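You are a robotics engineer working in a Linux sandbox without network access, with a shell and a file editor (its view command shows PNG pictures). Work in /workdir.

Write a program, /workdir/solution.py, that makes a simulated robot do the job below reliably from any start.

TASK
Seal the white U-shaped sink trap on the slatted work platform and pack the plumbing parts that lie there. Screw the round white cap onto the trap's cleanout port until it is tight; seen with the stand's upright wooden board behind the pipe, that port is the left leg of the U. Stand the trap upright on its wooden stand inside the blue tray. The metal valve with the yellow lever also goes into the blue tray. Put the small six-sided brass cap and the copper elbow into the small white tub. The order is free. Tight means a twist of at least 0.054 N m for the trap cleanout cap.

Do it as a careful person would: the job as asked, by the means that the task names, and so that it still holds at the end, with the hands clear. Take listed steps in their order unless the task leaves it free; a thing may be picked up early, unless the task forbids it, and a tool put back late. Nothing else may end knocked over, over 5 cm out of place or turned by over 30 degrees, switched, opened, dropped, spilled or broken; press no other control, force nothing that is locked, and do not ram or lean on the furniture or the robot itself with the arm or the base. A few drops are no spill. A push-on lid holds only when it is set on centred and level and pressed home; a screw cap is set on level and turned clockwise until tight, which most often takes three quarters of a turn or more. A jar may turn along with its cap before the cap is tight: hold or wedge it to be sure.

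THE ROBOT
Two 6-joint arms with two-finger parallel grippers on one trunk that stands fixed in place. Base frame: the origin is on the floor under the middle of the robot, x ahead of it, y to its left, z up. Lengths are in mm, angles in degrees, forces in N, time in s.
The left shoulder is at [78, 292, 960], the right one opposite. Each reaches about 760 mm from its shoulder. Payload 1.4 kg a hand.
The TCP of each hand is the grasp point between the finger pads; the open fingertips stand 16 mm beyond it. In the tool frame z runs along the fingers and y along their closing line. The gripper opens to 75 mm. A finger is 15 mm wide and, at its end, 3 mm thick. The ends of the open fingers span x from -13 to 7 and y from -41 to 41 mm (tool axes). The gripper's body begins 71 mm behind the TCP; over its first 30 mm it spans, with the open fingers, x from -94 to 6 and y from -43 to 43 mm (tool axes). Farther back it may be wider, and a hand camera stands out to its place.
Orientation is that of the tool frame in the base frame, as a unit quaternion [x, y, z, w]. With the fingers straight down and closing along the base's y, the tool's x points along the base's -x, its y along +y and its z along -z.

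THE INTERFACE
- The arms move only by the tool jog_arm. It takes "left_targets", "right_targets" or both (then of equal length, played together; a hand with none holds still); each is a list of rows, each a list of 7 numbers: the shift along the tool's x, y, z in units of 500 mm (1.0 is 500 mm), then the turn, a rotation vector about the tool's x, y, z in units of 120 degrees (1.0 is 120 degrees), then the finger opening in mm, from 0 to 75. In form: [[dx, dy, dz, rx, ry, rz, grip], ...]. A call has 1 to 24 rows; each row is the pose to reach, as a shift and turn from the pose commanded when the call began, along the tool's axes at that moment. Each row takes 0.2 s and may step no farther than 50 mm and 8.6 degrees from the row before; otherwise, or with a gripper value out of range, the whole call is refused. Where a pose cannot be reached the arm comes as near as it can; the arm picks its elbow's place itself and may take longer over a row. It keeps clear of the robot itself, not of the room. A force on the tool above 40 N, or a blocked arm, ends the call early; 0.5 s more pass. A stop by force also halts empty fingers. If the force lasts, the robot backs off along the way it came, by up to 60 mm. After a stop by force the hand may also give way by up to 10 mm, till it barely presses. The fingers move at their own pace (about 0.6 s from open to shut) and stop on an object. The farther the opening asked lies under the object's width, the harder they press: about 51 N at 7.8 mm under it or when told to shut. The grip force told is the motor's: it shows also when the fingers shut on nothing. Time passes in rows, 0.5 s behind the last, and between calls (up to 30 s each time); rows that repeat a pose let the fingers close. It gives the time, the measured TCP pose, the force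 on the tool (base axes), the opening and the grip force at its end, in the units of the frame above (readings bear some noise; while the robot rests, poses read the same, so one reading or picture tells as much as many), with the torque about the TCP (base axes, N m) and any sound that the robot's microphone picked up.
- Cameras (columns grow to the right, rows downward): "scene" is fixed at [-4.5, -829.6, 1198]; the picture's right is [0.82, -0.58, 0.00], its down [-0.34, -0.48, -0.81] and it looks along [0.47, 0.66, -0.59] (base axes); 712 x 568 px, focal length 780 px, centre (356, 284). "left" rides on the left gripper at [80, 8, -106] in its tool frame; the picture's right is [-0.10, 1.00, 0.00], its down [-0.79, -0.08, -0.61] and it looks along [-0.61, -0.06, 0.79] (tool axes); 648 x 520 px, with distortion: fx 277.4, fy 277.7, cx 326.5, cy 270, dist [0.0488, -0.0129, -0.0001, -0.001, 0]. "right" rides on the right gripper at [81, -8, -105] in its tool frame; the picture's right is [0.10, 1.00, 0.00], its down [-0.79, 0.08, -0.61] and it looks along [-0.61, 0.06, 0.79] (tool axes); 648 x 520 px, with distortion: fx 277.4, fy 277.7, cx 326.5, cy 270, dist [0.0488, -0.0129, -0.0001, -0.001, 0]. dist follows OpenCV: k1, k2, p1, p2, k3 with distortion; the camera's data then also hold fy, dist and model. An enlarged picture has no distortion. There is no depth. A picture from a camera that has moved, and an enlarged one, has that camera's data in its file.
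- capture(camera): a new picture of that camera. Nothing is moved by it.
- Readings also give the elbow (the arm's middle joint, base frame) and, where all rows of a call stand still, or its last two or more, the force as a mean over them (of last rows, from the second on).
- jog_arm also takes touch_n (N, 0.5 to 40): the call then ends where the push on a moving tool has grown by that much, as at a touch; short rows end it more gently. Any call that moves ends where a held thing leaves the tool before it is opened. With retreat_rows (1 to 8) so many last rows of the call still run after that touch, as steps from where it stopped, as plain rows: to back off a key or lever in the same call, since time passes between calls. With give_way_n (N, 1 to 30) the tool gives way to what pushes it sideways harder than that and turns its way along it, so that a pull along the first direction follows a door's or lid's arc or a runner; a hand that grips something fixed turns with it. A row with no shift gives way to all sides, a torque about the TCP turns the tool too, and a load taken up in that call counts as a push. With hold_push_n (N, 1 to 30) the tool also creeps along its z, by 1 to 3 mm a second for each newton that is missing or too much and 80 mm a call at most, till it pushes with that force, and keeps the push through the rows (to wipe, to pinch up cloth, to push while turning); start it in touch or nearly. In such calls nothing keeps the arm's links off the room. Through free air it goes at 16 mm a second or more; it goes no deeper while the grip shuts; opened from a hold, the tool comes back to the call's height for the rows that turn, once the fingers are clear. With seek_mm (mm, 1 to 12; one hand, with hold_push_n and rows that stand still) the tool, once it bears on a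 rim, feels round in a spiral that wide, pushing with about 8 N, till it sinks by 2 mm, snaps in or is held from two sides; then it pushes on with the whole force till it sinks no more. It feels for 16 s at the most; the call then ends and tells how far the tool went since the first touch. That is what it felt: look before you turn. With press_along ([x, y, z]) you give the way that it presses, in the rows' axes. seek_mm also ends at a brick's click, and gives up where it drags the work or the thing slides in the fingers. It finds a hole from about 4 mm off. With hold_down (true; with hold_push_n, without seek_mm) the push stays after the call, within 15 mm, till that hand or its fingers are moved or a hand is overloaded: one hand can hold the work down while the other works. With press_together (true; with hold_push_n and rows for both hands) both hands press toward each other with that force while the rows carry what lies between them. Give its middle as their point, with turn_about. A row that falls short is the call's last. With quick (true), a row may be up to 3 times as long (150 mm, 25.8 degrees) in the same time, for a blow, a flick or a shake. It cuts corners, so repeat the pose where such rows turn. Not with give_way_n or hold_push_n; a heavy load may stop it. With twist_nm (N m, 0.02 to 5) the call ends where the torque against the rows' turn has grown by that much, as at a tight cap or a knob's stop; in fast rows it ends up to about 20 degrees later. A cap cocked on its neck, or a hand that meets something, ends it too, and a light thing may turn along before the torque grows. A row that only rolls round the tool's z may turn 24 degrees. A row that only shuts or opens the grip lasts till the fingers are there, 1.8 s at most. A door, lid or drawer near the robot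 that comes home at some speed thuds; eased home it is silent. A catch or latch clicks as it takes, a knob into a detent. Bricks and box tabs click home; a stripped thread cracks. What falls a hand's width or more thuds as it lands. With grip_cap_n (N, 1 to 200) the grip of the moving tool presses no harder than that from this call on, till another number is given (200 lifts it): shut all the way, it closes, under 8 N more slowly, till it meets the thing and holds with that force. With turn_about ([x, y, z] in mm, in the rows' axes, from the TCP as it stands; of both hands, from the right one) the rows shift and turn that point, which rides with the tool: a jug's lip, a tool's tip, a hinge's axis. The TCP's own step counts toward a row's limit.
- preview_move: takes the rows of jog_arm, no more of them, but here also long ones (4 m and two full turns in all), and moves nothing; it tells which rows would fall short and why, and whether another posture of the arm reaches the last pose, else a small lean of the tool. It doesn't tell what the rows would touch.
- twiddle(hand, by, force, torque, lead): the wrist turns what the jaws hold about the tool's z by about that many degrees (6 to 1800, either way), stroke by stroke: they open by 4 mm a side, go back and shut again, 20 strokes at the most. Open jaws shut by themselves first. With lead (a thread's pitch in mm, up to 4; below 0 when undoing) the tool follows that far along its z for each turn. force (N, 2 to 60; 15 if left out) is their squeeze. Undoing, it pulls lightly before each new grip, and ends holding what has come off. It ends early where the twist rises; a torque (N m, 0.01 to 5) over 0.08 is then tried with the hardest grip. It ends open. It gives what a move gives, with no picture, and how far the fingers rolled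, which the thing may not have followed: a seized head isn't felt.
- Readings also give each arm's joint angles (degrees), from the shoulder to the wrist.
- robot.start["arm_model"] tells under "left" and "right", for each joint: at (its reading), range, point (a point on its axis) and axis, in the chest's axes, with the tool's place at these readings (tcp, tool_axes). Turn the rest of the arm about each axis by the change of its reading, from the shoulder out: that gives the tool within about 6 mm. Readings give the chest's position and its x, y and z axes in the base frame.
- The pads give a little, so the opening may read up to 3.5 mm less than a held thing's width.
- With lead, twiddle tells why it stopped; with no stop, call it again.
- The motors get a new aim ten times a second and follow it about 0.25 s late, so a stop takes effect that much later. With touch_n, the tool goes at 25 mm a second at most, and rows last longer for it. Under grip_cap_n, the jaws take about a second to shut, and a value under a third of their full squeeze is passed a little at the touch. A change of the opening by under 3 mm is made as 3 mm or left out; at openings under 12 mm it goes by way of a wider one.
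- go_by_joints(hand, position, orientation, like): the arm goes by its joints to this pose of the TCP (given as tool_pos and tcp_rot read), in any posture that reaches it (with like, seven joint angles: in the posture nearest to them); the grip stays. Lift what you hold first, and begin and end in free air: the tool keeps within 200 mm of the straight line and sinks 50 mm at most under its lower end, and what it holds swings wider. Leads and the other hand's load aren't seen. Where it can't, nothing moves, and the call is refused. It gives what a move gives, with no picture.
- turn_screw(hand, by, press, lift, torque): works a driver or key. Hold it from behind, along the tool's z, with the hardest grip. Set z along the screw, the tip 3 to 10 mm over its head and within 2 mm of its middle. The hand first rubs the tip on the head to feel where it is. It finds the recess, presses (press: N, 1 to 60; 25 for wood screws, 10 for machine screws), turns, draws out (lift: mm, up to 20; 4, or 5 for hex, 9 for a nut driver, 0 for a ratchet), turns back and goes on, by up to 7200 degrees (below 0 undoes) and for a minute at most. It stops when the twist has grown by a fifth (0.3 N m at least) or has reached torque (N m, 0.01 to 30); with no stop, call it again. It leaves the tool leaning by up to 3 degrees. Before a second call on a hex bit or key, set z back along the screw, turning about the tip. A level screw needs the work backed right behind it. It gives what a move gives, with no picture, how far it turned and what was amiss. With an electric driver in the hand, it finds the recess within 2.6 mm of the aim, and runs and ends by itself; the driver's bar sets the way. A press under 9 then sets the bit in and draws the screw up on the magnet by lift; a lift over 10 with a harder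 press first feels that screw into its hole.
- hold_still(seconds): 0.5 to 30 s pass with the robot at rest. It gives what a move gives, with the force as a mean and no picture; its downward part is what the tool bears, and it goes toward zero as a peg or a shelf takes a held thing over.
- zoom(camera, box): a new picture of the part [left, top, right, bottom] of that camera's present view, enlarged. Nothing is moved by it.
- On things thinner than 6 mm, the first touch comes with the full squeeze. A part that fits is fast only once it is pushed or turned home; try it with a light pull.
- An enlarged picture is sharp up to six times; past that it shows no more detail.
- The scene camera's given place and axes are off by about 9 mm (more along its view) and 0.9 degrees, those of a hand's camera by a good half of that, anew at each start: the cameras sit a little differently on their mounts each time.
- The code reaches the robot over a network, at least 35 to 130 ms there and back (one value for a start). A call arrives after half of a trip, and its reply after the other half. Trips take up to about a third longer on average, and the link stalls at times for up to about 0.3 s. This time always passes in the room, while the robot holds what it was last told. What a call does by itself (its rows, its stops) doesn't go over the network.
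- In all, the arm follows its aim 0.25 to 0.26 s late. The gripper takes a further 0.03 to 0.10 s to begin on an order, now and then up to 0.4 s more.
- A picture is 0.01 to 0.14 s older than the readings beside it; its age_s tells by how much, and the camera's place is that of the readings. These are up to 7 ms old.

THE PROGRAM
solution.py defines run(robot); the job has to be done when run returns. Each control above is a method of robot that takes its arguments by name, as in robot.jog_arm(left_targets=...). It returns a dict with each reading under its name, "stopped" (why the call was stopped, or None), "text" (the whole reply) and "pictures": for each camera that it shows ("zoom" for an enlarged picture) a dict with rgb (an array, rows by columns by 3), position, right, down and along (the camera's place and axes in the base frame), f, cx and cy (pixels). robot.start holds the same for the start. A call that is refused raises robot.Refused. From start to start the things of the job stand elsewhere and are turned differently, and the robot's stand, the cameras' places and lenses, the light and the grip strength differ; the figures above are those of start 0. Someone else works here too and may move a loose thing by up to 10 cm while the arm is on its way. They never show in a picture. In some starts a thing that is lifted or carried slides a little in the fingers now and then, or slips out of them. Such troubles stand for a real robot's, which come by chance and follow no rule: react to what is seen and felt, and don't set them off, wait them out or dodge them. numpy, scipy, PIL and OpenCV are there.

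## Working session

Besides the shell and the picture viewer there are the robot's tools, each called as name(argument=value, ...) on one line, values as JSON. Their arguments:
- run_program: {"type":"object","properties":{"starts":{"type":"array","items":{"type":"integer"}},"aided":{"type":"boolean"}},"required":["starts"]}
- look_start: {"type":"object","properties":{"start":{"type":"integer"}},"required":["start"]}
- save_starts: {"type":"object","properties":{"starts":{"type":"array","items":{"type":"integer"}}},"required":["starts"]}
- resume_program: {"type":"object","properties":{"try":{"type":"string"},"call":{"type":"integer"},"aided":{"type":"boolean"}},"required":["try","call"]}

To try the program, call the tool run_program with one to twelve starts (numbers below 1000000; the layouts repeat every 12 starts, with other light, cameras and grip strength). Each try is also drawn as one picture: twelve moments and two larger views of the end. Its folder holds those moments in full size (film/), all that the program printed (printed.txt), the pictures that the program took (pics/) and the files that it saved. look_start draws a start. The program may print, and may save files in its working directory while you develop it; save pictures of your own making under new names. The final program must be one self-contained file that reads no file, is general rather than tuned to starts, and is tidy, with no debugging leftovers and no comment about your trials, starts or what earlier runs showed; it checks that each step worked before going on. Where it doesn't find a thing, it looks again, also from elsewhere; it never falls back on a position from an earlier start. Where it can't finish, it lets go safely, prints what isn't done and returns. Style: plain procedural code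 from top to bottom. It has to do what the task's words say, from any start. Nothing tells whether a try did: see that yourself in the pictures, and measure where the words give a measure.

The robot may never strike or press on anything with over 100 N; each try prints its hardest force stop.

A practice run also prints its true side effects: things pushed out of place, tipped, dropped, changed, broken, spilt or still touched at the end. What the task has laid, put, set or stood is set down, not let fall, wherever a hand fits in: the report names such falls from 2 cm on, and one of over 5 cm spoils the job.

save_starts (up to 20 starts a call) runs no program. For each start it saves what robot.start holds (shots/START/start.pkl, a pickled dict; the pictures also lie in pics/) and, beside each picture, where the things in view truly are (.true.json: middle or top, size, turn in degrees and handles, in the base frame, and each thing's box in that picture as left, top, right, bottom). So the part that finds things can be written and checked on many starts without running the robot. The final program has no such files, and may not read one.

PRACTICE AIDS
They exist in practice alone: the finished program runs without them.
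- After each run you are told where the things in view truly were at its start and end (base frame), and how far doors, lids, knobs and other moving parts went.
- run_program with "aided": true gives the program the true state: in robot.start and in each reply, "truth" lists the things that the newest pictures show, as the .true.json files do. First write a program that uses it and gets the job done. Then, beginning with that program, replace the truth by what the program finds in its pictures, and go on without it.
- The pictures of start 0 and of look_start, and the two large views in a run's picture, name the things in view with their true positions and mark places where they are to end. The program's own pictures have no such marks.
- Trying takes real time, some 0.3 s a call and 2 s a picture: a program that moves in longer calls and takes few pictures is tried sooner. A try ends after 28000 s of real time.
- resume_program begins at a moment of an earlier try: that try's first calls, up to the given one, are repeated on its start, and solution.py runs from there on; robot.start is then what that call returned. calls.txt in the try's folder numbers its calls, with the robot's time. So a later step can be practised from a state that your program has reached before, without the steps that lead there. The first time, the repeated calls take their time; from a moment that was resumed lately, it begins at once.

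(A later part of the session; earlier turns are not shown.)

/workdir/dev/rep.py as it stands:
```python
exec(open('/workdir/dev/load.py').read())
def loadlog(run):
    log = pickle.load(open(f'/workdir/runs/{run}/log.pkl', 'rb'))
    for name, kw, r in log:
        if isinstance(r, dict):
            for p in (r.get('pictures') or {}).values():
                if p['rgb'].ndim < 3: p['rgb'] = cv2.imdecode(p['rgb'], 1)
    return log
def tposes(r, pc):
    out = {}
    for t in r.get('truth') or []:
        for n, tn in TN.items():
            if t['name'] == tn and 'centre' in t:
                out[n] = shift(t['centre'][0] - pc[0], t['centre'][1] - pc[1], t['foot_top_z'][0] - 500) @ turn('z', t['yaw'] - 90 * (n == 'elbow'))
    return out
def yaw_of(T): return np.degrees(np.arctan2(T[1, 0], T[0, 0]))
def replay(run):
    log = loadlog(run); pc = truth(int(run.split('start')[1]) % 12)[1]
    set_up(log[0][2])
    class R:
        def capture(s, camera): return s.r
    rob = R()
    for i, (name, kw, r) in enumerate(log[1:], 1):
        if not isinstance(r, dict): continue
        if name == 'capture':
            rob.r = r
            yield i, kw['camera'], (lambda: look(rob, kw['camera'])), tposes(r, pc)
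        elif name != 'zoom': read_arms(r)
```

run_program(starts=[36,37,38,39,40,41,42,43,44,45,46,47], aided=true)

```text
start 36: the program ran to its end; ended at 497 s after 227 calls; force stops 0; side effects: none; picture: runs/018_start36/film.png
truly, at the start (base frame, mm): sink trap middle [451.0, -105.0, 565.0], turned -79.0 degrees; parts tray top [581.0, -391.0, 503.0], turned -78.0 degrees; brass test cap middle [356.0, 226.0, 510.0], turned 83.0 degrees; small white tub middle [636.0, 260.0, 525.0], turned 179.0 degrees; copper elbow middle [371.0, 144.0, 512.0], turned -54.0 degrees; ball valve middle [564.0, 124.0, 522.0], turned -19.0 degrees; parts tray middle [581.0, -391.0, 530.0], turned -78.0 degrees; ball valve lever middle [578.0, 119.0, 548.0], turned to 0.0 degrees (shut 90.0, open 0.0); trap cleanout cap middle [420.0, 30.0, 509.0], turned 0.0 degrees; work platform middle [503.0, -51.0, 460.0], turned 90.0 degrees
truly, at the end (base frame, mm): sink trap middle [585.0, -364.0, 569.0], turned -79.0 degrees; brass test cap middle [653.0, 259.0, 514.0], turned 59.0 degrees; small white tub middle [636.0, 260.0, 525.0], turned 179.0 degrees; copper elbow middle [613.0, 267.0, 516.0], turned -96.0 degrees; ball valve middle [606.0, -467.0, 526.0], turned -2.0 degrees; parts tray middle [581.0, -391.0, 530.0], turned -79.0 degrees; trap cleanout cap middle [584.0, -356.0, 643.0], turned 109.0 degrees
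truly, parts that move: ball valve lever turns from 90 (shut) to 0 (open) degrees: 0 at the start, 0 to 0 on the way, 0 at the end; work platform far legs turns from 0 (shut) to 104 (open) degrees: -0 at the start, -0 to -0 on the way, -0 at the end; inner pantry tall left door turns from 0 (shut) to 95 (open) degrees: 0 at the start, 0 to 0 on the way, 0 at the end; inner pantry tall right door turns from 0 (shut) to 95 (open) degrees: 0 at the start, 0 to 0 on the way, 0 at the end; work platform near legs turns from 0 (shut) to 104 (open) degrees: -0 at the start, -0 to -0 on the way, -0 at the end; outer pantry tall right door turns from 0 (shut) to 95 (open) degrees: 0 at the start, 0 to 0 on the way, 0 at the end; outer pantry tall left door turns from 0 (shut) to 95 (open) degrees: 0 at the start, 0 to 0 on the way, 0 at the end
[227] All done.
turned 542 tight True real 856 cpu 78

start 37: the program ran to its end; ended at 583 s after 256 calls; force stops 0; side effects: none; picture: runs/018_start37/film.png
truly, at the start (base frame, mm): sink trap middle [541.0, -108.0, 565.0], turned -69.0 degrees; parts tray top [583.0, -265.0, 503.0], turned -178.0 degrees; brass test cap middle [452.0, 134.0, 510.0], turned -178.0 degrees; small white tub middle [594.0, 250.0, 525.0], turned 141.0 degrees; copper elbow middle [469.0, 357.0, 513.0], turned -169.0 degrees; ball valve middle [565.0, 50.0, 522.0], turned 56.0 degrees; parts tray middle [583.0, -265.0, 530.0], turned -178.0 degrees; ball valve lever middle [573.0, 62.0, 548.0], turned to 0.0 degrees (shut 90.0, open 0.0); work platform middle [503.0, -51.0, 460.0], turned 90.0 degrees; trap cleanout cap middle [420.0, 30.0, 509.0], turned 0.0 degrees
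truly, at the end (base frame, mm): sink trap middle [612.0, -259.0, 569.0], turned 18.0 degrees; parts tray top [583.0, -265.0, 503.0], turned -178.0 degrees; brass test cap middle [564.0, 254.0, 514.0], turned -5.0 degrees; small white tub middle [589.0, 250.0, 525.0], turned 138.0 degrees; copper elbow middle [598.0, 241.0, 517.0], turned -128.0 degrees; ball valve middle [505.0, -253.0, 526.0], turned 103.0 degrees; parts tray middle [583.0, -265.0, 530.0], turned -178.0 degrees; ball valve lever middle [502.0, -238.0, 552.0], turned to 0.0 degrees (shut 90.0, open 0.0); trap cleanout cap middle [605.0, -262.0, 643.0], turned 152.0 degrees
truly, parts that move: ball valve lever turns from 90 (shut) to 0 (open) degrees: 0 at the start, 0 to 0 on the way, 0 at the end; work platform far legs turns from 0 (shut) to 104 (open) degrees: -0 at the start, -0 to -0 on the way, -0 at the end; inner pantry tall left door turns from 0 (shut) to 95 (open) degrees: 0 at the start, 0 to 0 on the way, 0 at the end; outer pantry tall left door turns from 0 (shut) to 95 (open) degrees: 0 at the start, 0 to 0 on the way, 0 at the end
[74] Trouble: the right arm was held up (stopped in row 6 (right hand): the held thing left the tool; the commanded pose is now the measured one)
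[92] Trouble: the right arm was held up (stopped in row 6 (right hand): the held thing left the tool; the commanded pose is now the measured one)
[256] All done.
turned 539 tight True real 1119 cpu 97

start 38: the program ran to its end; ended at 566 s after 261 calls; force stops 0; side effects: none; picture: runs/018_start38/film.png
truly, at the start (base frame, mm): sink trap middle [568.0, -11.0, 565.0], turned 150.0 degrees; parts tray top [472.0, -216.0, 503.0], turned -170.0 degrees; brass test cap middle [544.0, 198.0, 510.0], turned 82.0 degrees; small white tub middle [583.0, 405.0, 525.0], turned 108.0 degrees; copper elbow middle [444.0, 351.0, 512.0], turned -161.0 degrees; ball valve middle [526.0, 130.0, 522.0], turned -18.0 degrees; parts tray middle [472.0, -216.0, 530.0], turned -170.0 degrees; ball valve lever middle [540.0, 125.0, 548.0], turned to 0.0 degrees (shut 90.0, open 0.0); trap cleanout cap middle [420.0, 80.0, 509.0], turned 0.0 degrees; work platform middle [503.0, -1.0, 460.0], turned 90.0 degrees
truly, at the end (base frame, mm): sink trap middle [502.0, -225.0, 569.0], turned -170.0 degrees; parts tray top [472.0, -216.0, 503.0], turned -170.0 degrees; brass test cap middle [580.0, 430.0, 514.0], turned -164.0 degrees; small white tub middle [582.0, 405.0, 525.0], turned 107.0 degrees; copper elbow middle [583.0, 388.0, 516.0], turned -175.0 degrees; ball valve middle [403.0, -209.0, 526.0], turned -80.0 degrees; parts tray middle [472.0, -216.0, 530.0], turned -170.0 degrees; trap cleanout cap middle [510.0, -224.0, 643.0], turned 9.0 degrees; ball valve lever middle [406.0, -223.0, 552.0], turned to 0.0 degrees (shut 90.0, open 0.0)
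truly, parts that move: ball valve lever turns from 90 (shut) to 0 (open) degrees: 0 at the start, 0 to 0 on the way, 0 at the end; work platform far legs turns from 0 (shut) to 104 (open) degrees: -0 at the start, -0 to -0 on the way, -0 at the end; slim return base door turns from 0 (shut) to 105 (open) degrees: 0 at the start, 0 to 0 on the way, 0 at the end; inner pantry tall left door turns from 0 (shut) to 95 (open) degrees: 0 at the start, 0 to 0 on the way, 0 at the end; inner pantry tall right door turns from 0 (shut) to 95 (open) degrees: 0 at the start, 0 to 0 on the way, 0 at the end
[261] All done.
turned 540 tight True real 1110 cpu 84

start 39: the program ran to its end; ended at 478 s after 217 calls; force stops 0; side effects: none; picture: runs/018_start39/film.png
truly, at the start (base frame, mm): sink trap middle [425.0, -57.0, 565.0], turned -98.0 degrees; parts tray top [554.0, -365.0, 503.0], turned -18.0 degrees; brass test cap middle [436.0, 229.0, 510.0], turned -55.0 degrees; small white tub middle [561.0, 353.0, 525.0], turned -30.0 degrees; copper elbow middle [369.0, 318.0, 512.0], turned 41.0 degrees; ball valve middle [589.0, 174.0, 522.0], turned -167.0 degrees; parts tray middle [554.0, -365.0, 530.0], turned -18.0 degrees; ball valve lever middle [575.0, 171.0, 548.0], turned to 0.0 degrees (shut 90.0, open 0.0); trap cleanout cap middle [420.0, 80.0, 509.0], turned 0.0 degrees; work platform middle [503.0, -1.0, 460.0], turned 90.0 degrees
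truly, at the end (base frame, mm): sink trap middle [575.0, -385.0, 569.0], turned 161.0 degrees; parts tray top [554.0, -365.0, 503.0], turned -18.0 degrees; brass test cap middle [572.0, 335.0, 514.0], turned 121.0 degrees; small white tub middle [560.0, 352.0, 525.0], turned -30.0 degrees; copper elbow middle [540.0, 357.0, 516.0], turned -17.0 degrees; ball valve middle [482.0, -317.0, 526.0], turned -94.0 degrees; parts tray middle [554.0, -365.0, 530.0], turned -18.0 degrees; ball valve lever middle [481.0, -331.0, 552.0], turned to 0.0 degrees (shut 90.0, open 0.0); trap cleanout cap middle [582.0, -388.0, 643.0], turned 19.0 degrees
truly, parts that move: ball valve lever turns from 90 (shut) to 0 (open) degrees: 0 at the start, 0 to 0 on the way, 0 at the end; work platform far legs turns from 0 (shut) to 104 (open) degrees: -0 at the start, -0 to -0 on the way, -0 at the end; inner pantry tall left door turns from 0 (shut) to 95 (open) degrees: 0 at the start, 0 to 0 on the way, 0 at the end; inner pantry tall right door turns from 0 (shut) to 95 (open) degrees: 0 at the start, 0 to 0 on the way, 0 at the end; work platform near legs turns from 0 (shut) to 104 (open) degrees: -0 at the start, -0 to -0 on the way, -0 at the end; outer pantry tall right door turns from 0 (shut) to 95 (open) degrees: 0 at the start, 0 to 0 on the way, 0 at the end
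[217] All done.
turned 540 tight True real 818 cpu 73

start 40: the program ran to its end; ended at 544 s after 248 calls; force stops 0; side effects: none; picture: runs/018_start40/film.png
truly, at the start (base frame, mm): sink trap middle [499.0, -101.0, 565.0], turned -102.0 degrees; parts tray top [425.0, -307.0, 503.0], turned 3.0 degrees; brass test cap middle [508.0, 75.0, 510.0], turned 35.0 degrees; small white tub middle [556.0, 376.0, 525.0], turned -149.0 degrees; copper elbow middle [443.0, 380.0, 512.0], turned 140.0 degrees; ball valve middle [639.0, 58.0, 522.0], turned 179.0 degrees; parts tray middle [425.0, -307.0, 530.0], turned 3.0 degrees; ball valve lever middle [624.0, 58.0, 548.0], turned to -0.0 degrees (shut 90.0, open 0.0); trap cleanout cap middle [420.0, 30.0, 509.0], turned 0.0 degrees; work platform middle [503.0, -51.0, 460.0], turned 90.0 degrees
truly, at the end (base frame, mm): sink trap middle [393.0, -300.0, 569.0], turned 2.0 degrees; parts tray top [425.0, -307.0, 503.0], turned 3.0 degrees; brass test cap middle [571.0, 388.0, 514.0], turned 32.0 degrees; small white tub middle [556.0, 376.0, 525.0], turned -150.0 degrees; copper elbow middle [540.0, 362.0, 516.0], turned 33.0 degrees; ball valve middle [500.0, -310.0, 526.0], turned -101.0 degrees; parts tray middle [425.0, -307.0, 530.0], turned 3.0 degrees; trap cleanout cap middle [386.0, -301.0, 643.0], turned -178.0 degrees; ball valve lever middle [497.0, -325.0, 552.0], turned to 0.0 degrees (shut 90.0, open 0.0)
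truly, parts that move: ball valve lever turns from 90 (shut) to 0 (open) degrees: -0 at the start, -0 to -0 on the way, 0 at the end; work platform far legs turns from 0 (shut) to 104 (open) degrees: -0 at the start, -0 to -0 on the way, -0 at the end; inner pantry tall right door turns from 0 (shut) to 95 (open) degrees: 0 at the start, 0 to 0 on the way, 0 at the end; work platform near legs turns from 0 (shut) to 104 (open) degrees: -0 at the start, -0 to -0 on the way, -0 at the end
[248] All done.
turned 543 tight True real 1056 cpu 83

start 41: the program ran to its end; ended at 548 s after 243 calls; force stops 0; side effects: none; picture: runs/018_start41/film.png
truly, at the start (base frame, mm): sink trap middle [595.0, -106.0, 565.0], turned 110.0 degrees; parts tray top [466.0, -370.0, 503.0], turned 117.0 degrees; brass test cap middle [359.0, 85.0, 510.0], turned 110.0 degrees; small white tub middle [618.0, 257.0, 525.0], turned -114.0 degrees; copper elbow middle [376.0, 165.0, 512.0], turned -124.0 degrees; ball valve middle [523.0, 100.0, 522.0], turned -137.0 degrees; parts tray middle [466.0, -370.0, 530.0], turned 117.0 degrees; ball valve lever middle [512.0, 90.0, 548.0], turned to 0.0 degrees (shut 90.0, open 0.0); trap cleanout cap middle [420.0, 30.0, 509.0], turned 0.0 degrees; work platform middle [503.0, -51.0, 460.0], turned 90.0 degrees
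truly, at the end (base frame, mm): sink trap middle [446.0, -352.0, 569.0], turned -63.0 degrees; parts tray top [466.0, -370.0, 503.0], turned 117.0 degrees; brass test cap middle [612.0, 219.0, 517.0], turned -23.0 degrees; small white tub middle [618.0, 257.0, 525.0], turned -114.0 degrees; copper elbow middle [606.0, 245.0, 516.0], turned 157.0 degrees; ball valve middle [507.0, -433.0, 526.0], turned -166.0 degrees; parts tray middle [466.0, -370.0, 530.0], turned 117.0 degrees; trap cleanout cap middle [443.0, -346.0, 643.0], turned 117.0 degrees; ball valve lever middle [492.0, -437.0, 552.0], turned to 0.0 degrees (shut 90.0, open 0.0)
truly, parts that move: ball valve lever turns from 90 (shut) to 0 (open) degrees: 0 at the start, 0 to 0 on the way, 0 at the end; work platform far legs turns from 0 (shut) to 104 (open) degrees: -0 at the start, -0 to -0 on the way, -0 at the end; inner pantry tall left door turns from 0 (shut) to 95 (open) degrees: 0 at the start, 0 to 0 on the way, 0 at the end; inner pantry tall right door turns from 0 (shut) to 95 (open) degrees: 0 at the start, 0 to 0 on the way, 0 at the end; work platform near legs turns from 0 (shut) to 104 (open) degrees: -0 at the start, -0 to -0 on the way, -0 at the end; outer pantry tall left door turns from 0 (shut) to 95 (open) degrees: 0 at the start, 0 to 0 on the way, 0 at the end
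[45] Trouble: the elbow is not where it was
[243] All done.
turned 540 tight True real 1005 cpu 86

start 42: the program ran to its end; ended at 520 s after 234 calls; force stops 0; side effects: none; picture: runs/018_start42/film.png
truly, at the start (base frame, mm): sink trap middle [514.0, -152.0, 565.0], turned 117.0 degrees; parts tray top [518.0, -398.0, 503.0], turned 172.0 degrees; brass test cap middle [510.0, 91.0, 510.0], turned 110.0 degrees; small white tub middle [526.0, 272.0, 525.0], turned 33.0 degrees; copper elbow middle [371.0, 230.0, 512.0], turned -153.0 degrees; ball valve middle [634.0, 32.0, 522.0], turned -2.0 degrees; parts tray middle [518.0, -398.0, 530.0], turned 172.0 degrees; trap cleanout cap middle [420.0, 30.0, 509.0], turned 0.0 degrees; ball valve lever middle [649.0, 31.0, 548.0], turned to 0.0 degrees (shut 90.0, open 0.0); work platform middle [503.0, -51.0, 460.0], turned 90.0 degrees
truly, at the end (base frame, mm): sink trap middle [548.0, -406.0, 569.0], turned 171.0 degrees; parts tray top [518.0, -398.0, 503.0], turned 172.0 degrees; brass test cap middle [546.0, 289.0, 514.0], turned 93.0 degrees; small white tub middle [526.0, 272.0, 525.0], turned 33.0 degrees; copper elbow middle [511.0, 266.0, 516.0], turned 123.0 degrees; ball valve middle [444.0, -390.0, 526.0], turned -114.0 degrees; parts tray middle [518.0, -398.0, 530.0], turned 172.0 degrees; ball valve lever middle [438.0, -403.0, 552.0], turned to 0.0 degrees (shut 90.0, open 0.0); trap cleanout cap middle [556.0, -408.0, 643.0], turned -8.0 degrees
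truly, parts that move: ball valve lever turns from 90 (shut) to 0 (open) degrees: 0 at the start, 0 to 0 on the way, 0 at the end; work platform far legs turns from 0 (shut) to 104 (open) degrees: -0 at the start, -0 to -0 on the way, -0 at the end; inner pantry tall left door turns from 0 (shut) to 95 (open) degrees: 0 at the start, 0 to 0 on the way, 0 at the end; inner pantry tall right door turns from 0 (shut) to 95 (open) degrees: 0 at the start, 0 to 0 on the way, 0 at the end; work platform near legs turns from 0 (shut) to 104 (open) degrees: -0 at the start, -0 to -0 on the way, -0 at the end
[234] All done.
turned 542 tight True real 907 cpu 79

start 43: the program ran to its end; ended at 549 s after 246 calls; force stops 0; side effects: none; picture: runs/018_start43/film.png
truly, at the start (base frame, mm): sink trap middle [463.0, -151.0, 565.0], turned -106.0 degrees; parts tray top [644.0, -340.0, 503.0], turned 179.0 degrees; brass test cap middle [511.0, 80.0, 510.0], turned 71.0 degrees; small white tub middle [631.0, 307.0, 525.0], turned 31.0 degrees; copper elbow middle [485.0, 183.0, 512.0], turned 54.0 degrees; ball valve middle [663.0, 61.0, 522.0], turned -121.0 degrees; parts tray middle [644.0, -340.0, 530.0], turned 179.0 degrees; trap cleanout cap middle [470.0, -20.0, 509.0], turned 0.0 degrees; ball valve lever middle [655.0, 48.0, 548.0], turned to 0.0 degrees (shut 90.0, open 0.0); work platform middle [553.0, -101.0, 460.0], turned 90.0 degrees
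truly, at the end (base frame, mm): sink trap middle [665.0, -351.0, 569.0], turned 177.0 degrees; parts tray top [640.0, -339.0, 503.0], turned 179.0 degrees; brass test cap middle [599.0, 300.0, 514.0], turned 90.0 degrees; small white tub middle [630.0, 307.0, 525.0], turned 30.0 degrees; copper elbow middle [642.0, 322.0, 516.0], turned 28.0 degrees; ball valve middle [565.0, -321.0, 526.0], turned -119.0 degrees; parts tray middle [640.0, -339.0, 530.0], turned 179.0 degrees; ball valve lever middle [558.0, -334.0, 552.0], turned to 0.0 degrees (shut 90.0, open 0.0)
truly, parts that move: ball valve lever turns from 90 (shut) to 0 (open) degrees: 0 at the start, 0 to 0 on the way, 0 at the end; work platform far legs turns from 0 (shut) to 104 (open) degrees: -0 at the start, -0 to -0 on the way, -0 at the end; inner pantry tall left door turns from 0 (shut) to 95 (open) degrees: 0 at the start, 0 to 0 on the way, 0 at the end; inner pantry tall right door turns from 0 (shut) to 95 (open) degrees: 0 at the start, 0 to 0 on the way, 0 at the end; outer pantry tall left door turns from 0 (shut) to 95 (open) degrees: 0 at the start, 0 to 0 on the way, 0 at the end; outer pantry tall right door turns from 0 (shut) to 95 (open) degrees: 0 at the start, 0 to 0 on the way, 0 at the end
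[246] All done.
turned 539 tight True real 904 cpu 77

start 44: the program ran to its end; ended at 543 s after 234 calls; force stops 0; side effects: none; picture: runs/018_start44/film.png
truly, at the start (base frame, mm): sink trap middle [501.0, -59.0, 565.0], turned -76.0 degrees; parts tray top [556.0, -377.0, 503.0], turned 115.0 degrees; brass test cap middle [362.0, 195.0, 510.0], turned -170.0 degrees; small white tub middle [555.0, 302.0, 525.0], turned -110.0 degrees; copper elbow middle [444.0, 212.0, 512.0], turned -148.0 degrees; ball valve middle [583.0, 105.0, 522.0], turned 32.0 degrees; parts tray middle [556.0, -377.0, 530.0], turned 115.0 degrees; trap cleanout cap middle [420.0, 80.0, 509.0], turned 0.0 degrees; ball valve lever middle [596.0, 113.0, 548.0], turned to 0.0 degrees (shut 90.0, open 0.0); work platform middle [503.0, -1.0, 460.0], turned 90.0 degrees
truly, at the end (base frame, mm): sink trap middle [532.0, -358.0, 569.0], turned -65.0 degrees; parts tray top [556.0, -377.0, 503.0], turned 115.0 degrees; brass test cap middle [509.0, 287.0, 514.0], turned -119.0 degrees; small white tub middle [527.0, 305.0, 525.0], turned -121.0 degrees; copper elbow middle [534.0, 323.0, 516.0], turned -103.0 degrees; ball valve middle [590.0, -442.0, 526.0], turned 9.0 degrees; parts tray middle [556.0, -377.0, 530.0], turned 115.0 degrees; trap cleanout cap middle [529.0, -352.0, 643.0], turned 114.0 degrees; ball valve lever middle [605.0, -439.0, 552.0], turned to 0.0 degrees (shut 90.0, open 0.0)
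truly, parts that move: ball valve lever turns from 90 (shut) to 0 (open) degrees: 0 at the start, 0 to 0 on the way, 0 at the end; work platform far legs turns from 0 (shut) to 104 (open) degrees: -0 at the start, -0 to -0 on the way, -0 at the end; inner pantry tall right door turns from 0 (shut) to 95 (open) degrees: 0 at the start, 0 to 0 on the way, 0 at the end; work platform near legs turns from 0 (shut) to 104 (open) degrees: -0 at the start, -0 to -0 on the way, -0 at the end; outer pantry tall right door turns from 0 (shut) to 95 (open) degrees: 0 at the start, 0 to 0 on the way, 0 at the end
[60] Trouble: the valve has to be taken another way
[234] All done.
turned 540 tight True real 1033 cpu 93

start 45: the program ran to its end; ended at 411 s after 201 calls; force stops 0; side effects: none; picture: runs/018_start45/film.png
truly, at the start (base frame, mm): sink trap middle [550.0, -98.0, 565.0], turned 65.0 degrees; parts tray top [428.0, -443.0, 503.0], turned 73.0 degrees; brass test cap middle [412.0, 53.0, 510.0], turned 144.0 degrees; small white tub middle [488.0, 199.0, 525.0], turned 89.0 degrees; copper elbow middle [406.0, 175.0, 512.0], turned -5.0 degrees; ball valve middle [489.0, 100.0, 522.0], turned -176.0 degrees; parts tray middle [428.0, -443.0, 530.0], turned 73.0 degrees; ball valve lever middle [474.0, 99.0, 548.0], turned to 0.0 degrees (shut 90.0, open 0.0); trap cleanout cap middle [420.0, -20.0, 509.0], turned 0.0 degrees; work platform middle [503.0, -101.0, 460.0], turned 90.0 degrees
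truly, at the end (base frame, mm): sink trap middle [417.0, -465.0, 569.0], turned 72.0 degrees; parts tray top [428.0, -443.0, 503.0], turned 73.0 degrees; brass test cap middle [489.0, 176.0, 514.0], turned -151.0 degrees; small white tub middle [488.0, 199.0, 525.0], turned 89.0 degrees; copper elbow middle [491.0, 218.0, 516.0], turned -1.0 degrees; ball valve middle [476.0, -372.0, 526.0], turned 177.0 degrees; parts tray middle [428.0, -443.0, 530.0], turned 73.0 degrees; trap cleanout cap middle [414.0, -472.0, 643.0], turned -108.0 degrees; ball valve lever middle [461.0, -371.0, 552.0], turned to 0.0 degrees (shut 90.0, open 0.0)
truly, parts that move: ball valve lever turns from 90 (shut) to 0 (open) degrees: 0 at the start, 0 to 0 on the way, 0 at the end; work platform far legs turns from 0 (shut) to 104 (open) degrees: -0 at the start, -0 to -0 on the way, -0 at the end; work platform near legs turns from 0 (shut) to 104 (open) degrees: -0 at the start, -0 to -0 on the way, -0 at the end
[201] All done.
turned 541 tight True real 842 cpu 66

start 46: the program ran to its end; ended at 796 s after 362 calls; force stops 0; side effects: none; picture: runs/018_start46/film.png
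truly, at the start (base frame, mm): sink trap middle [511.0, -105.0, 565.0], turned 42.0 degrees; parts tray top [536.0, -336.0, 503.0], turned 8.0 degrees; brass test cap middle [304.0, 196.0, 510.0], turned -27.0 degrees; small white tub middle [413.0, 278.0, 525.0], turned -27.0 degrees; copper elbow middle [375.0, 108.0, 512.0], turned -129.0 degrees; ball valve middle [563.0, 92.0, 522.0], turned -157.0 degrees; parts tray middle [536.0, -336.0, 530.0], turned 8.0 degrees; ball valve lever middle [549.0, 86.0, 548.0], turned to -0.0 degrees (shut 90.0, open 0.0); trap cleanout cap middle [370.0, -20.0, 509.0], turned 0.0 degrees; work platform middle [453.0, -101.0, 460.0], turned 90.0 degrees
truly, at the end (base frame, mm): sink trap middle [560.0, -314.0, 569.0], turned -173.0 degrees; parts tray top [536.0, -336.0, 503.0], turned 7.0 degrees; brass test cap middle [386.0, 289.0, 514.0], turned 93.0 degrees; small white tub middle [413.0, 278.0, 525.0], turned -27.0 degrees; copper elbow middle [426.0, 270.0, 516.0], turned -116.0 degrees; ball valve middle [461.0, -343.0, 526.0], turned -71.0 degrees; parts tray middle [536.0, -336.0, 530.0], turned 7.0 degrees; ball valve lever middle [466.0, -357.0, 552.0], turned to 0.0 degrees (shut 90.0, open 0.0); trap cleanout cap middle [568.0, -313.0, 643.0], turned 7.0 degrees
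truly, parts that move: ball valve lever turns from 90 (shut) to 0 (open) degrees: -0 at the start, -0 to -0 on the way, 0 at the end; work platform far legs turns from 0 (shut) to 104 (open) degrees: -0 at the start, -0 to -0 on the way, -0 at the end; inner pantry tall right door turns from 0 (shut) to 95 (open) degrees: 0 at the start, 0 to 0 on the way, 0 at the end; inner pantry tall left door turns from 0 (shut) to 95 (open) degrees: 0 at the start, 0 to 0 on the way, 0 at the end; outer pantry tall left door turns from 0 (shut) to 95 (open) degrees: 0 at the start, 0 to 0 on the way, 0 at the end; work platform near legs turns from 0 (shut) to 104 (open) degrees: -0 at the start, -0 to -0 on the way, -0 at the end
[43] Trouble: the left arm was held up (None)
[58] Trouble: the left arm was held up (stopped in row 5 (left hand): the held thing left the tool; the commanded pose is now the measured one)
[95] Trouble: the valve has to be taken another way
[107] Trouble: the valve is not where it was
[153] Trouble: the valve is not where it was
[215] Trouble: no arm can take the white cap to its place
[362] All done.
turned 541 tight True real 1509 cpu 142

start 47: the program ran to its end; ended at 484 s after 215 calls; force stops 0; side effects: none; picture: runs/018_start47/film.png
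truly, at the start (base frame, mm): sink trap middle [385.0, -116.0, 565.0], turned -12.0 degrees; parts tray top [479.0, -328.0, 503.0], turned 13.0 degrees; brass test cap middle [305.0, 124.0, 510.0], turned -97.0 degrees; small white tub middle [345.0, 264.0, 525.0], turned 0.0 degrees; copper elbow middle [335.0, 377.0, 513.0], turned 46.0 degrees; ball valve middle [549.0, 153.0, 522.0], turned 98.0 degrees; parts tray middle [479.0, -328.0, 530.0], turned 13.0 degrees; ball valve lever middle [547.0, 168.0, 548.0], turned to 0.0 degrees (shut 90.0, open 0.0); work platform middle [453.0, -51.0, 460.0], turned 90.0 degrees; trap cleanout cap middle [370.0, 30.0, 509.0], turned 0.0 degrees
truly, at the end (base frame, mm): sink trap middle [509.0, -322.0, 569.0], turned -167.0 degrees; parts tray top [479.0, -328.0, 503.0], turned 13.0 degrees; brass test cap middle [320.0, 265.0, 514.0], turned -121.0 degrees; small white tub middle [345.0, 264.0, 525.0], turned 0.0 degrees; copper elbow middle [360.0, 262.0, 517.0], turned -105.0 degrees; ball valve middle [408.0, -336.0, 526.0], turned 88.0 degrees; parts tray middle [479.0, -328.0, 530.0], turned 13.0 degrees; ball valve lever middle [409.0, -321.0, 552.0], turned to 0.0 degrees (shut 90.0, open 0.0); trap cleanout cap middle [516.0, -320.0, 643.0], turned 36.0 degrees
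truly, parts that move: ball valve lever turns from 90 (shut) to 0 (open) degrees: 0 at the start, 0 to 0 on the way, 0 at the end; work platform far legs turns from 0 (shut) to 104 (open) degrees: -0 at the start, -0 to -0 on the way, -0 at the end; inner pantry tall right door turns from 0 (shut) to 95 (open) degrees: 0 at the start, 0 to 0 on the way, 0 at the end; outer pantry tall left door turns from 0 (shut) to 95 (open) degrees: 0 at the start, 0 to 0 on the way, 0 at the end
[215] All done.
turned 540 tight True real 846 cpu 77
```

```bash
cd /workdir; python dev/pushes.py runs/018_*; grep -H -E "SLID|glimpse" runs/018_*/notes.txt | cut -c6-; grep -h -A4 "TAKE brass" runs/018_*/notes.txt | grep -E "held" | awk '{printf "%s ", $4}'; echo; sed -n 5,62p runs/018_start46/notes.txt | cut -c1-170
```

```text
018_start36 35R elbow [0,0,-16,0,-1] | 54R brass [1,0,-8,1,-1] | 102R valve [1,2,-1,1,-5]
018_start37 34R brass [-2,2,-10,4,-4] | 56R elbow [2,0,-6,0,-7] | 57R elbow [-3,0,1,3,9] | 65 valve [-57,21,0,-19,0] | 92R valve [-2,-1,0,11,0]
018_start38 41 valve [-57,-3,0,12,0] | 45 brass [0,0,0,-10,1] | 55R brass [0,0,-11,0,-1] | 148 trap [12,1,0,1,0]
018_start39 33R elbow [0,-1,-4,-5,-1] | 51R brass [-1,0,-14,0,-1] | 101R valve [0,-2,-1,0,-5]
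018_start40 21 elbow [19,-53,1,4,1] | 22 elbow [0,1,0,1,6] | 37R elbow [-2,0,-1,0,-7] | 59R brass [1,0,-9,0,-3]
018_start41 44 elbow [26,65,0,6,0] | 86R brass [1,-24,-24,46,90]
018_start42 56R brass [-1,0,-4,0,0] | 98R valve [-3,1,-6,0,0]
018_start43 37R elbow [0,0,-14,0,-2] | 54R brass [-2,0,-10,0,-2] | 99R valve [-6,0,-6,0,1]
018_start44 52R brass [-27,1,-14,-3,-3] | 52 tub [-9,-1,0,-6,0] | 52 elbow [-5,-1,0,-4,0] | 53R brass [-18,5,0,-4,0] | 53 tub [-19,4,0,-5,0] | 53 elbow [-15,3,0,-4,0]
018_start45 54R brass [0,0,-4,1,-1]
018_start46 58R brass [25,-38,-20,14,0] | 84R brass [0,0,-5,0,-2] | 106 valve [-56,64,0,16,0] | 179R valve [-1,0,-4,0,0] | 180R valve [-2,-1,-12,-3,0]
018_start47 33R elbow [1,1,-5,-1,-7] | 34R elbow [-2,0,1,2,9] | 52R brass [1,0,-7,0,-1]
018_start40/notes.txt:[52 108s] SLID brass cap [-4.3 -0.2  4. ] [-0.   2.2  0. ]
018_start41/notes.txt:[90 208s] glimpse brass cap (109,278,20;51)
25.2 25.0 25.5 25.2 25.2 25.2 25.2 25.1 25.2 25.4 24.8 Trouble: 25.1 {'stopped': Trouble: 25.1 25.2 
[19 36s] TAKE elbow left w 25 tilt 34 cost 211 -> tub
[23 53s] look l (-78,235,74;-127)  elbow | tub=0.96 valve=0.81 elbow=1.21(-79,223,-0;141) brass=1.14
[26 58s] held 23.6 58.3 [ 0.8  0.  -0.2]
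[30 65s] look l (-38,395,96;-117)  tub | tub=0.87(-41,397,1;153)
[30 65s] place (-29,385,4;153) (-14,3,3;-0)
[34 73s] LET GO elbow (-30,384,2;153) 23.4
[39 82s] look l (-29,383,200;-150)  elbow | tub=1.07 valve=1.13 elbow=1.33(-28,385,3;154)
[39 82s] TAKE brass cap left w 26 tilt 15 cost 122 -> tub
[43 96s] EXTRA {'left hand out of reach, approached as far as the arm can': "row 4 (row 4: the arm would meet the robot's body; short by 16.0 mm and 0.0 degrees)"}
[43 96s] PRINT Trouble: the left arm was held up (None)
[47 102s] look l (-128,385,201;60)  elbow | tub=0.94 valve=0.67 elbow=1.48(-29,382,3;154) brass=1.03
[47 102s] TAKE brass cap left w 26 tilt 0 cost 147 -> None
[52 115s] look l (-151,308,77;-155)  brass cap | tub?=0.34 valve=1.22 elbow?=0.49 brass=1.15(-149,308,0;32)
[56 122s] held 25.1 57.6 [0.2 0.  1.6]
[58 126s] EXTRA {'stopped': 'stopped in row 5 (left hand): the held thing left the tool; the commanded pose is now the measured one', 'stopped in row 5 (left hand)': 'the
[58 126s] PRINT Trouble: the left arm was held up (stopped in row 5 (left hand): the held thing left the tool; the commanded pose is now the measured one)
[60 127s] LET GO None  0.0
[65 137s] look l (-31,383,199;-150)  elbow | tub=1.06 valve=1.11 elbow=1.30(-27,386,0;154)
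[67 140s] look l (-112,285,199;-180)  brass cap | trap=0.96 tub=1.03 valve=1.08 elbow=1.37 brass=1.08(-125,271,0;47)
[67 140s] TAKE brass cap left w 26 tilt 10 cost 89 -> tub
[72 153s] look l (-124,274,78;47)  brass cap | brass=1.09(-125,272,0;46)
[75 159s] held 25.1 57.9 [0.6 0.  0.4]
[80 169s] look l (-67,407,104;152)  tub | tub=1.05(-40,392,2;153) elbow=1.30
[80 169s] place (-68,403,12;153) (29,3,11;-0)
[83 176s] LET GO brass cap (-69,403,10;153) 25.1
[88 185s] look l (-20,354,199;121)  brass cap | tub=1.08 valve=1.17 elbow=1.41 brass=0.83(-68,402,3;34)
[91 195s] look r (-15,-222,200;-180)  tray | tray=1.01(86,-224,-0;8) trap=1.01
[91 195s] TAKE valve right w 27 tilt 45 cost 146 -> tray
[95 216s] look r (67,190,74;-155)  valve | valve=0.86(111,208,-1;-156)
[95 216s] PRINT Trouble: the valve has to be taken another way
[98 222s] look r (15,210,199;-120)  valve | tub=0.92 valve=1.20(109,206,-0;-156) elbow=1.05 brass=0.95
[100 228s] look r (32,-173,197;-90)  tray | tray=0.96(87,-225,-0;8) trap=0.82
[100 228s] TAKE valve left w 35 tilt 34 cost 156 -> None
[107 258s] look l (103,203,79;-156)  valve |
[107 258s] PRINT Trouble: the valve is not where it was
[110 263s] look l (59,204,199;-150)  valve | tub=0.76 valve=1.16(53,275,-0;-140) elbow=1.00
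[114 274s] look r (-14,-170,199;180)  tray | tray=1.07(85,-224,0;8) trap=1.04
[114 274s] TAKE valve left w 35 tilt 10 cost 146 -> None
[119 297s] look l (52,272,80;-140)  valve | tub=0.72 valve=1.32(55,270,-1;-141) elbow=1.33 brass?=0.34
[122 303s] held 33.1 57.4 [-0.6  0.   0.1]
[125 310s] look l (-98,114,47;135)   |
[125 310s] place (-97,112,0;135) (-97,112,0;135)
[133 320s] look l (-97,112,48;135)   |
[133 320s] place (-97,112,0;135) (-97,112,0;135)
[139 328s] LET GO valve (-95,108,16;135) 33.1
[145 338s] look l (-44,160,200;120)  valve | trap=1.00 valve=0.89(-92,97,0;136)
[149 349s] look r (-16,-172,199;180)  tray | tray=1.06(85,-224,-0;8) trap=1.00
[149 349s] TAKE valve right w 35 tilt 0 cost 82 -> tray
[153 366s] look r (-95,97,79;136)  valve | tray?=0.41
[153 366s] PRINT Trouble: the valve is not where it was
[156 371s] look r (-95,150,198;150)  valve | trap=0.89 valve?=0.54(-83,104,0;142)
[158 375s] look r (-44,101,200;120)  valve | trap=0.92 valve=0.97(-93,101,0;134)
[160 380s] look r (86,-171,200;90)  tray | tray=0.95(86,-229,-0;8)
[160 380s] TAKE valve right w 35 tilt 0 cost 67 -> tray
[166 406s] look r (-92,96,80;-46)  valve | tub=0.91 valve=0.70(-98,116,0;136)
[169 412s] held 30.8 58.0 [0.7 0.  0.1]
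[176 429s] look r (15,-242,99;113)  tray | tray=1.07(86,-225,0;8)
[176 429s] place (16,-244,3;-67) (-72,-9,3;-75)
```

```bash
cd /workdir; head -4 runs/018_start46/notes.txt | cut -c1-250; grep -n "white" runs/018_start46/notes.txt | sed -n 2,9p | cut -c1-200; echo; sed -n 5,32p runs/018_start41/notes.txt | cut -c1-170; echo; sed -n 5,18p runs/018_start44/notes.txt | cut -c1-170; python dev/show.py 018_start46 6 8 15 17 156 166
```

```text
[6 6s] look r (-57,-304,245;160)   | tray=1.09(85,-225,0;8) trap=1.09(58,7,0;42) tub?=0.56(140,9,0;42) white=0.90(88,49,-0;12)
[8 12s] look r (-62,-98,249;-166)   | tray=1.11 trap=1.07 tub=0.96(-39,402,0;152) valve?=0.42(74,163,0;87) elbow=0.89(-79,230,0;137) brass?=0.42(80,207,-0;-2)
[15 24s] look l (-57,361,251;172)   | tub=1.07(-42,370,0;153) valve?=0.51(-168,312,-0;130) elbow=0.95(-78,201,-0;142) brass=1.09(-149,288,0;26)
[17 29s] look l (-69,136,248;140)   | trap=1.02 valve=1.10(110,206,-0;-158) elbow=0.92
72:[205 481s] look r (-16,-0,200;-90)  white cap | trap=1.08
73:[207 486s] look r (-15,98,200;-30)  white cap | trap=1.00 tub=0.99 elbow=1.00 brass=1.00
74:[209 490s] look r (34,49,198;-60)  white cap | trap=1.02
75:[212 497s] look r (-55,-24,200;-155)   | tray=0.87 trap=1.10 white?=0.46(37,502,0;12) valve?=0.47
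76:[215 507s] look l (-53,227,199;150)   | trap=0.97 tub=1.04 white=0.93(-79,91,0;2) elbow=1.38
77:[215 507s] PRINT Trouble: no arm can take the white cap to its place
82:[232 545s] look r (-60,-59,148;173)   | tray=1.01 white?=0.60 valve=0.68
85:[240 557s] look r (-55,-55,199;180)  trap | tray=0.95 trap=1.09(-56,-54,1;16) white=0.99 valve?=0.59

[18 35s] TAKE brass cap left w 26 tilt 0 cost 314 -> None
[23 53s] look l (-144,142,77;109)  brass cap | trap?=0.37 white=0.98 valve=1.16 elbow=1.13 brass=1.17(-144,143,0;49)
[26 59s] held 25.2 59.7 [0.3 0.  0.4]
[31 67s] look l (-52,252,46;60)   | valve=1.26 elbow?=0.37
[31 67s] place (-49,252,0;0) (-49,252,0;0)
[33 71s] LET GO brass cap (-48,251,0;-0) 24.9
[38 80s] look l (-46,252,200;90)  brass cap | trap=0.93 tub?=0.45 white=0.93 valve=1.08 elbow=1.05 brass=1.18(-51,251,0;4)
[40 84s] look l (62,313,199;60)  tub | tub=1.06(114,316,1;66) white=0.97 valve=0.70 elbow=0.74 brass=1.10
[40 84s] TAKE elbow left w 25 tilt 40 cost 299 -> tub
[45 105s] look l (-131,238,74;-125)  elbow | tub=0.87 valve=1.29 elbow?=0.37(-103,301,-0;122) brass=1.08
[45 105s] PRINT Trouble: the elbow is not where it was
[48 111s] look l (-125,221,202;-120)  elbow | tub=1.03 valve=1.16 elbow=1.01(-102,289,0;152) brass=1.04
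[48 111s] TAKE elbow left w 25 tilt 34 cost 320 -> tub
[52 124s] look l (-106,304,74;-118)  elbow | tub=0.85 elbow=1.19(-102,287,0;152) brass=1.02
[55 130s] held 23.5 59.9 [1.2 0.  0.5]
[60 141s] look l (111,310,96;157)  tub | trap=0.63 tub=0.97(115,310,1;-114) valve=0.89
[60 141s] place (102,300,4;66) (18,-6,3;180)
[64 149s] LET GO elbow (103,300,4;66) 23.5
[69 160s] look l (53,251,199;90)  elbow | trap?=0.39 tub=1.04 white=0.89 valve=0.98 elbow=1.39(101,299,3;65) brass=1.09
[69 160s] TAKE brass cap left w 26 tilt 45 cost 340 -> tub
[74 174s] look l (-56,246,76;-123)  brass cap | tub=0.86 valve=1.13 brass=1.12(-53,253,0;59)
[78 182s] held 25.2 60.2 [0.2 0.  0. ]
[83 194s] look l (104,310,118;111)  tub | trap=0.86 tub=0.93(114,316,1;66) white=0.99 valve=1.20 elbow=1.51
[83 194s] place (111,303,34;-69) (14,3,33;45)
[85 200s] LET GO brass cap (108,304,31;-69) 25.2
[90 208s] look l (59,306,200;90)  brass cap | tub=1.02 white=0.94 valve=1.03 elbow=1.35 brass?=0.62(112,274,0;37)
[90 208s] glimpse brass cap (109,278,20;51)
[92 211s] look l (7,255,199;120)  brass cap | trap=0.76 tub=0.93 white=0.93 valve=1.14 elbow=1.44 brass=0.88(112,274,0;7)

[18 37s] TAKE elbow left w 25 tilt 40 cost 186 -> tub
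[22 55s] look l (-68,209,77;122)  elbow | trap=0.96 tub?=0.57 white=0.88 valve=0.98 elbow=1.36(-60,223,1;122) brass=1.06
[26 62s] held 23.3 60.1 [-0.3  0.   0.9]
[30 70s] look l (60,317,97;175)  tub | tub=0.84(51,318,0;71) valve=0.93
[30 70s] place (54,333,11;175) (18,3,11;105)
[33 76s] LET GO elbow (49,332,7;176) 23.3
[38 87s] look l (48,332,198;-120)  elbow | tub=0.99 elbow=1.29(50,333,3;177)
[38 87s] TAKE brass cap left w 26 tilt 10 cost 84 -> tub
[42 96s] look l (-144,205,78;-163)  brass cap | tub=0.85 white=1.03 brass=1.10(-141,206,-0;13)
[45 102s] held 25.4 59.7 [0.9 0.  1.2]
[49 110s] look l (35,289,101;-112)  tub | tub=0.99(52,316,0;69) elbow=1.50
[49 110s] place (40,293,11;69) (-25,3,11;-0)
[51 115s] LET GO brass cap (39,292,8;69) 25.2
[56 124s] look l (38,343,199;-90)  brass cap | tub=0.98(22,318,0;60) elbow=1.06(31,337,0;167) brass=1.04(6,300,0;2)
```

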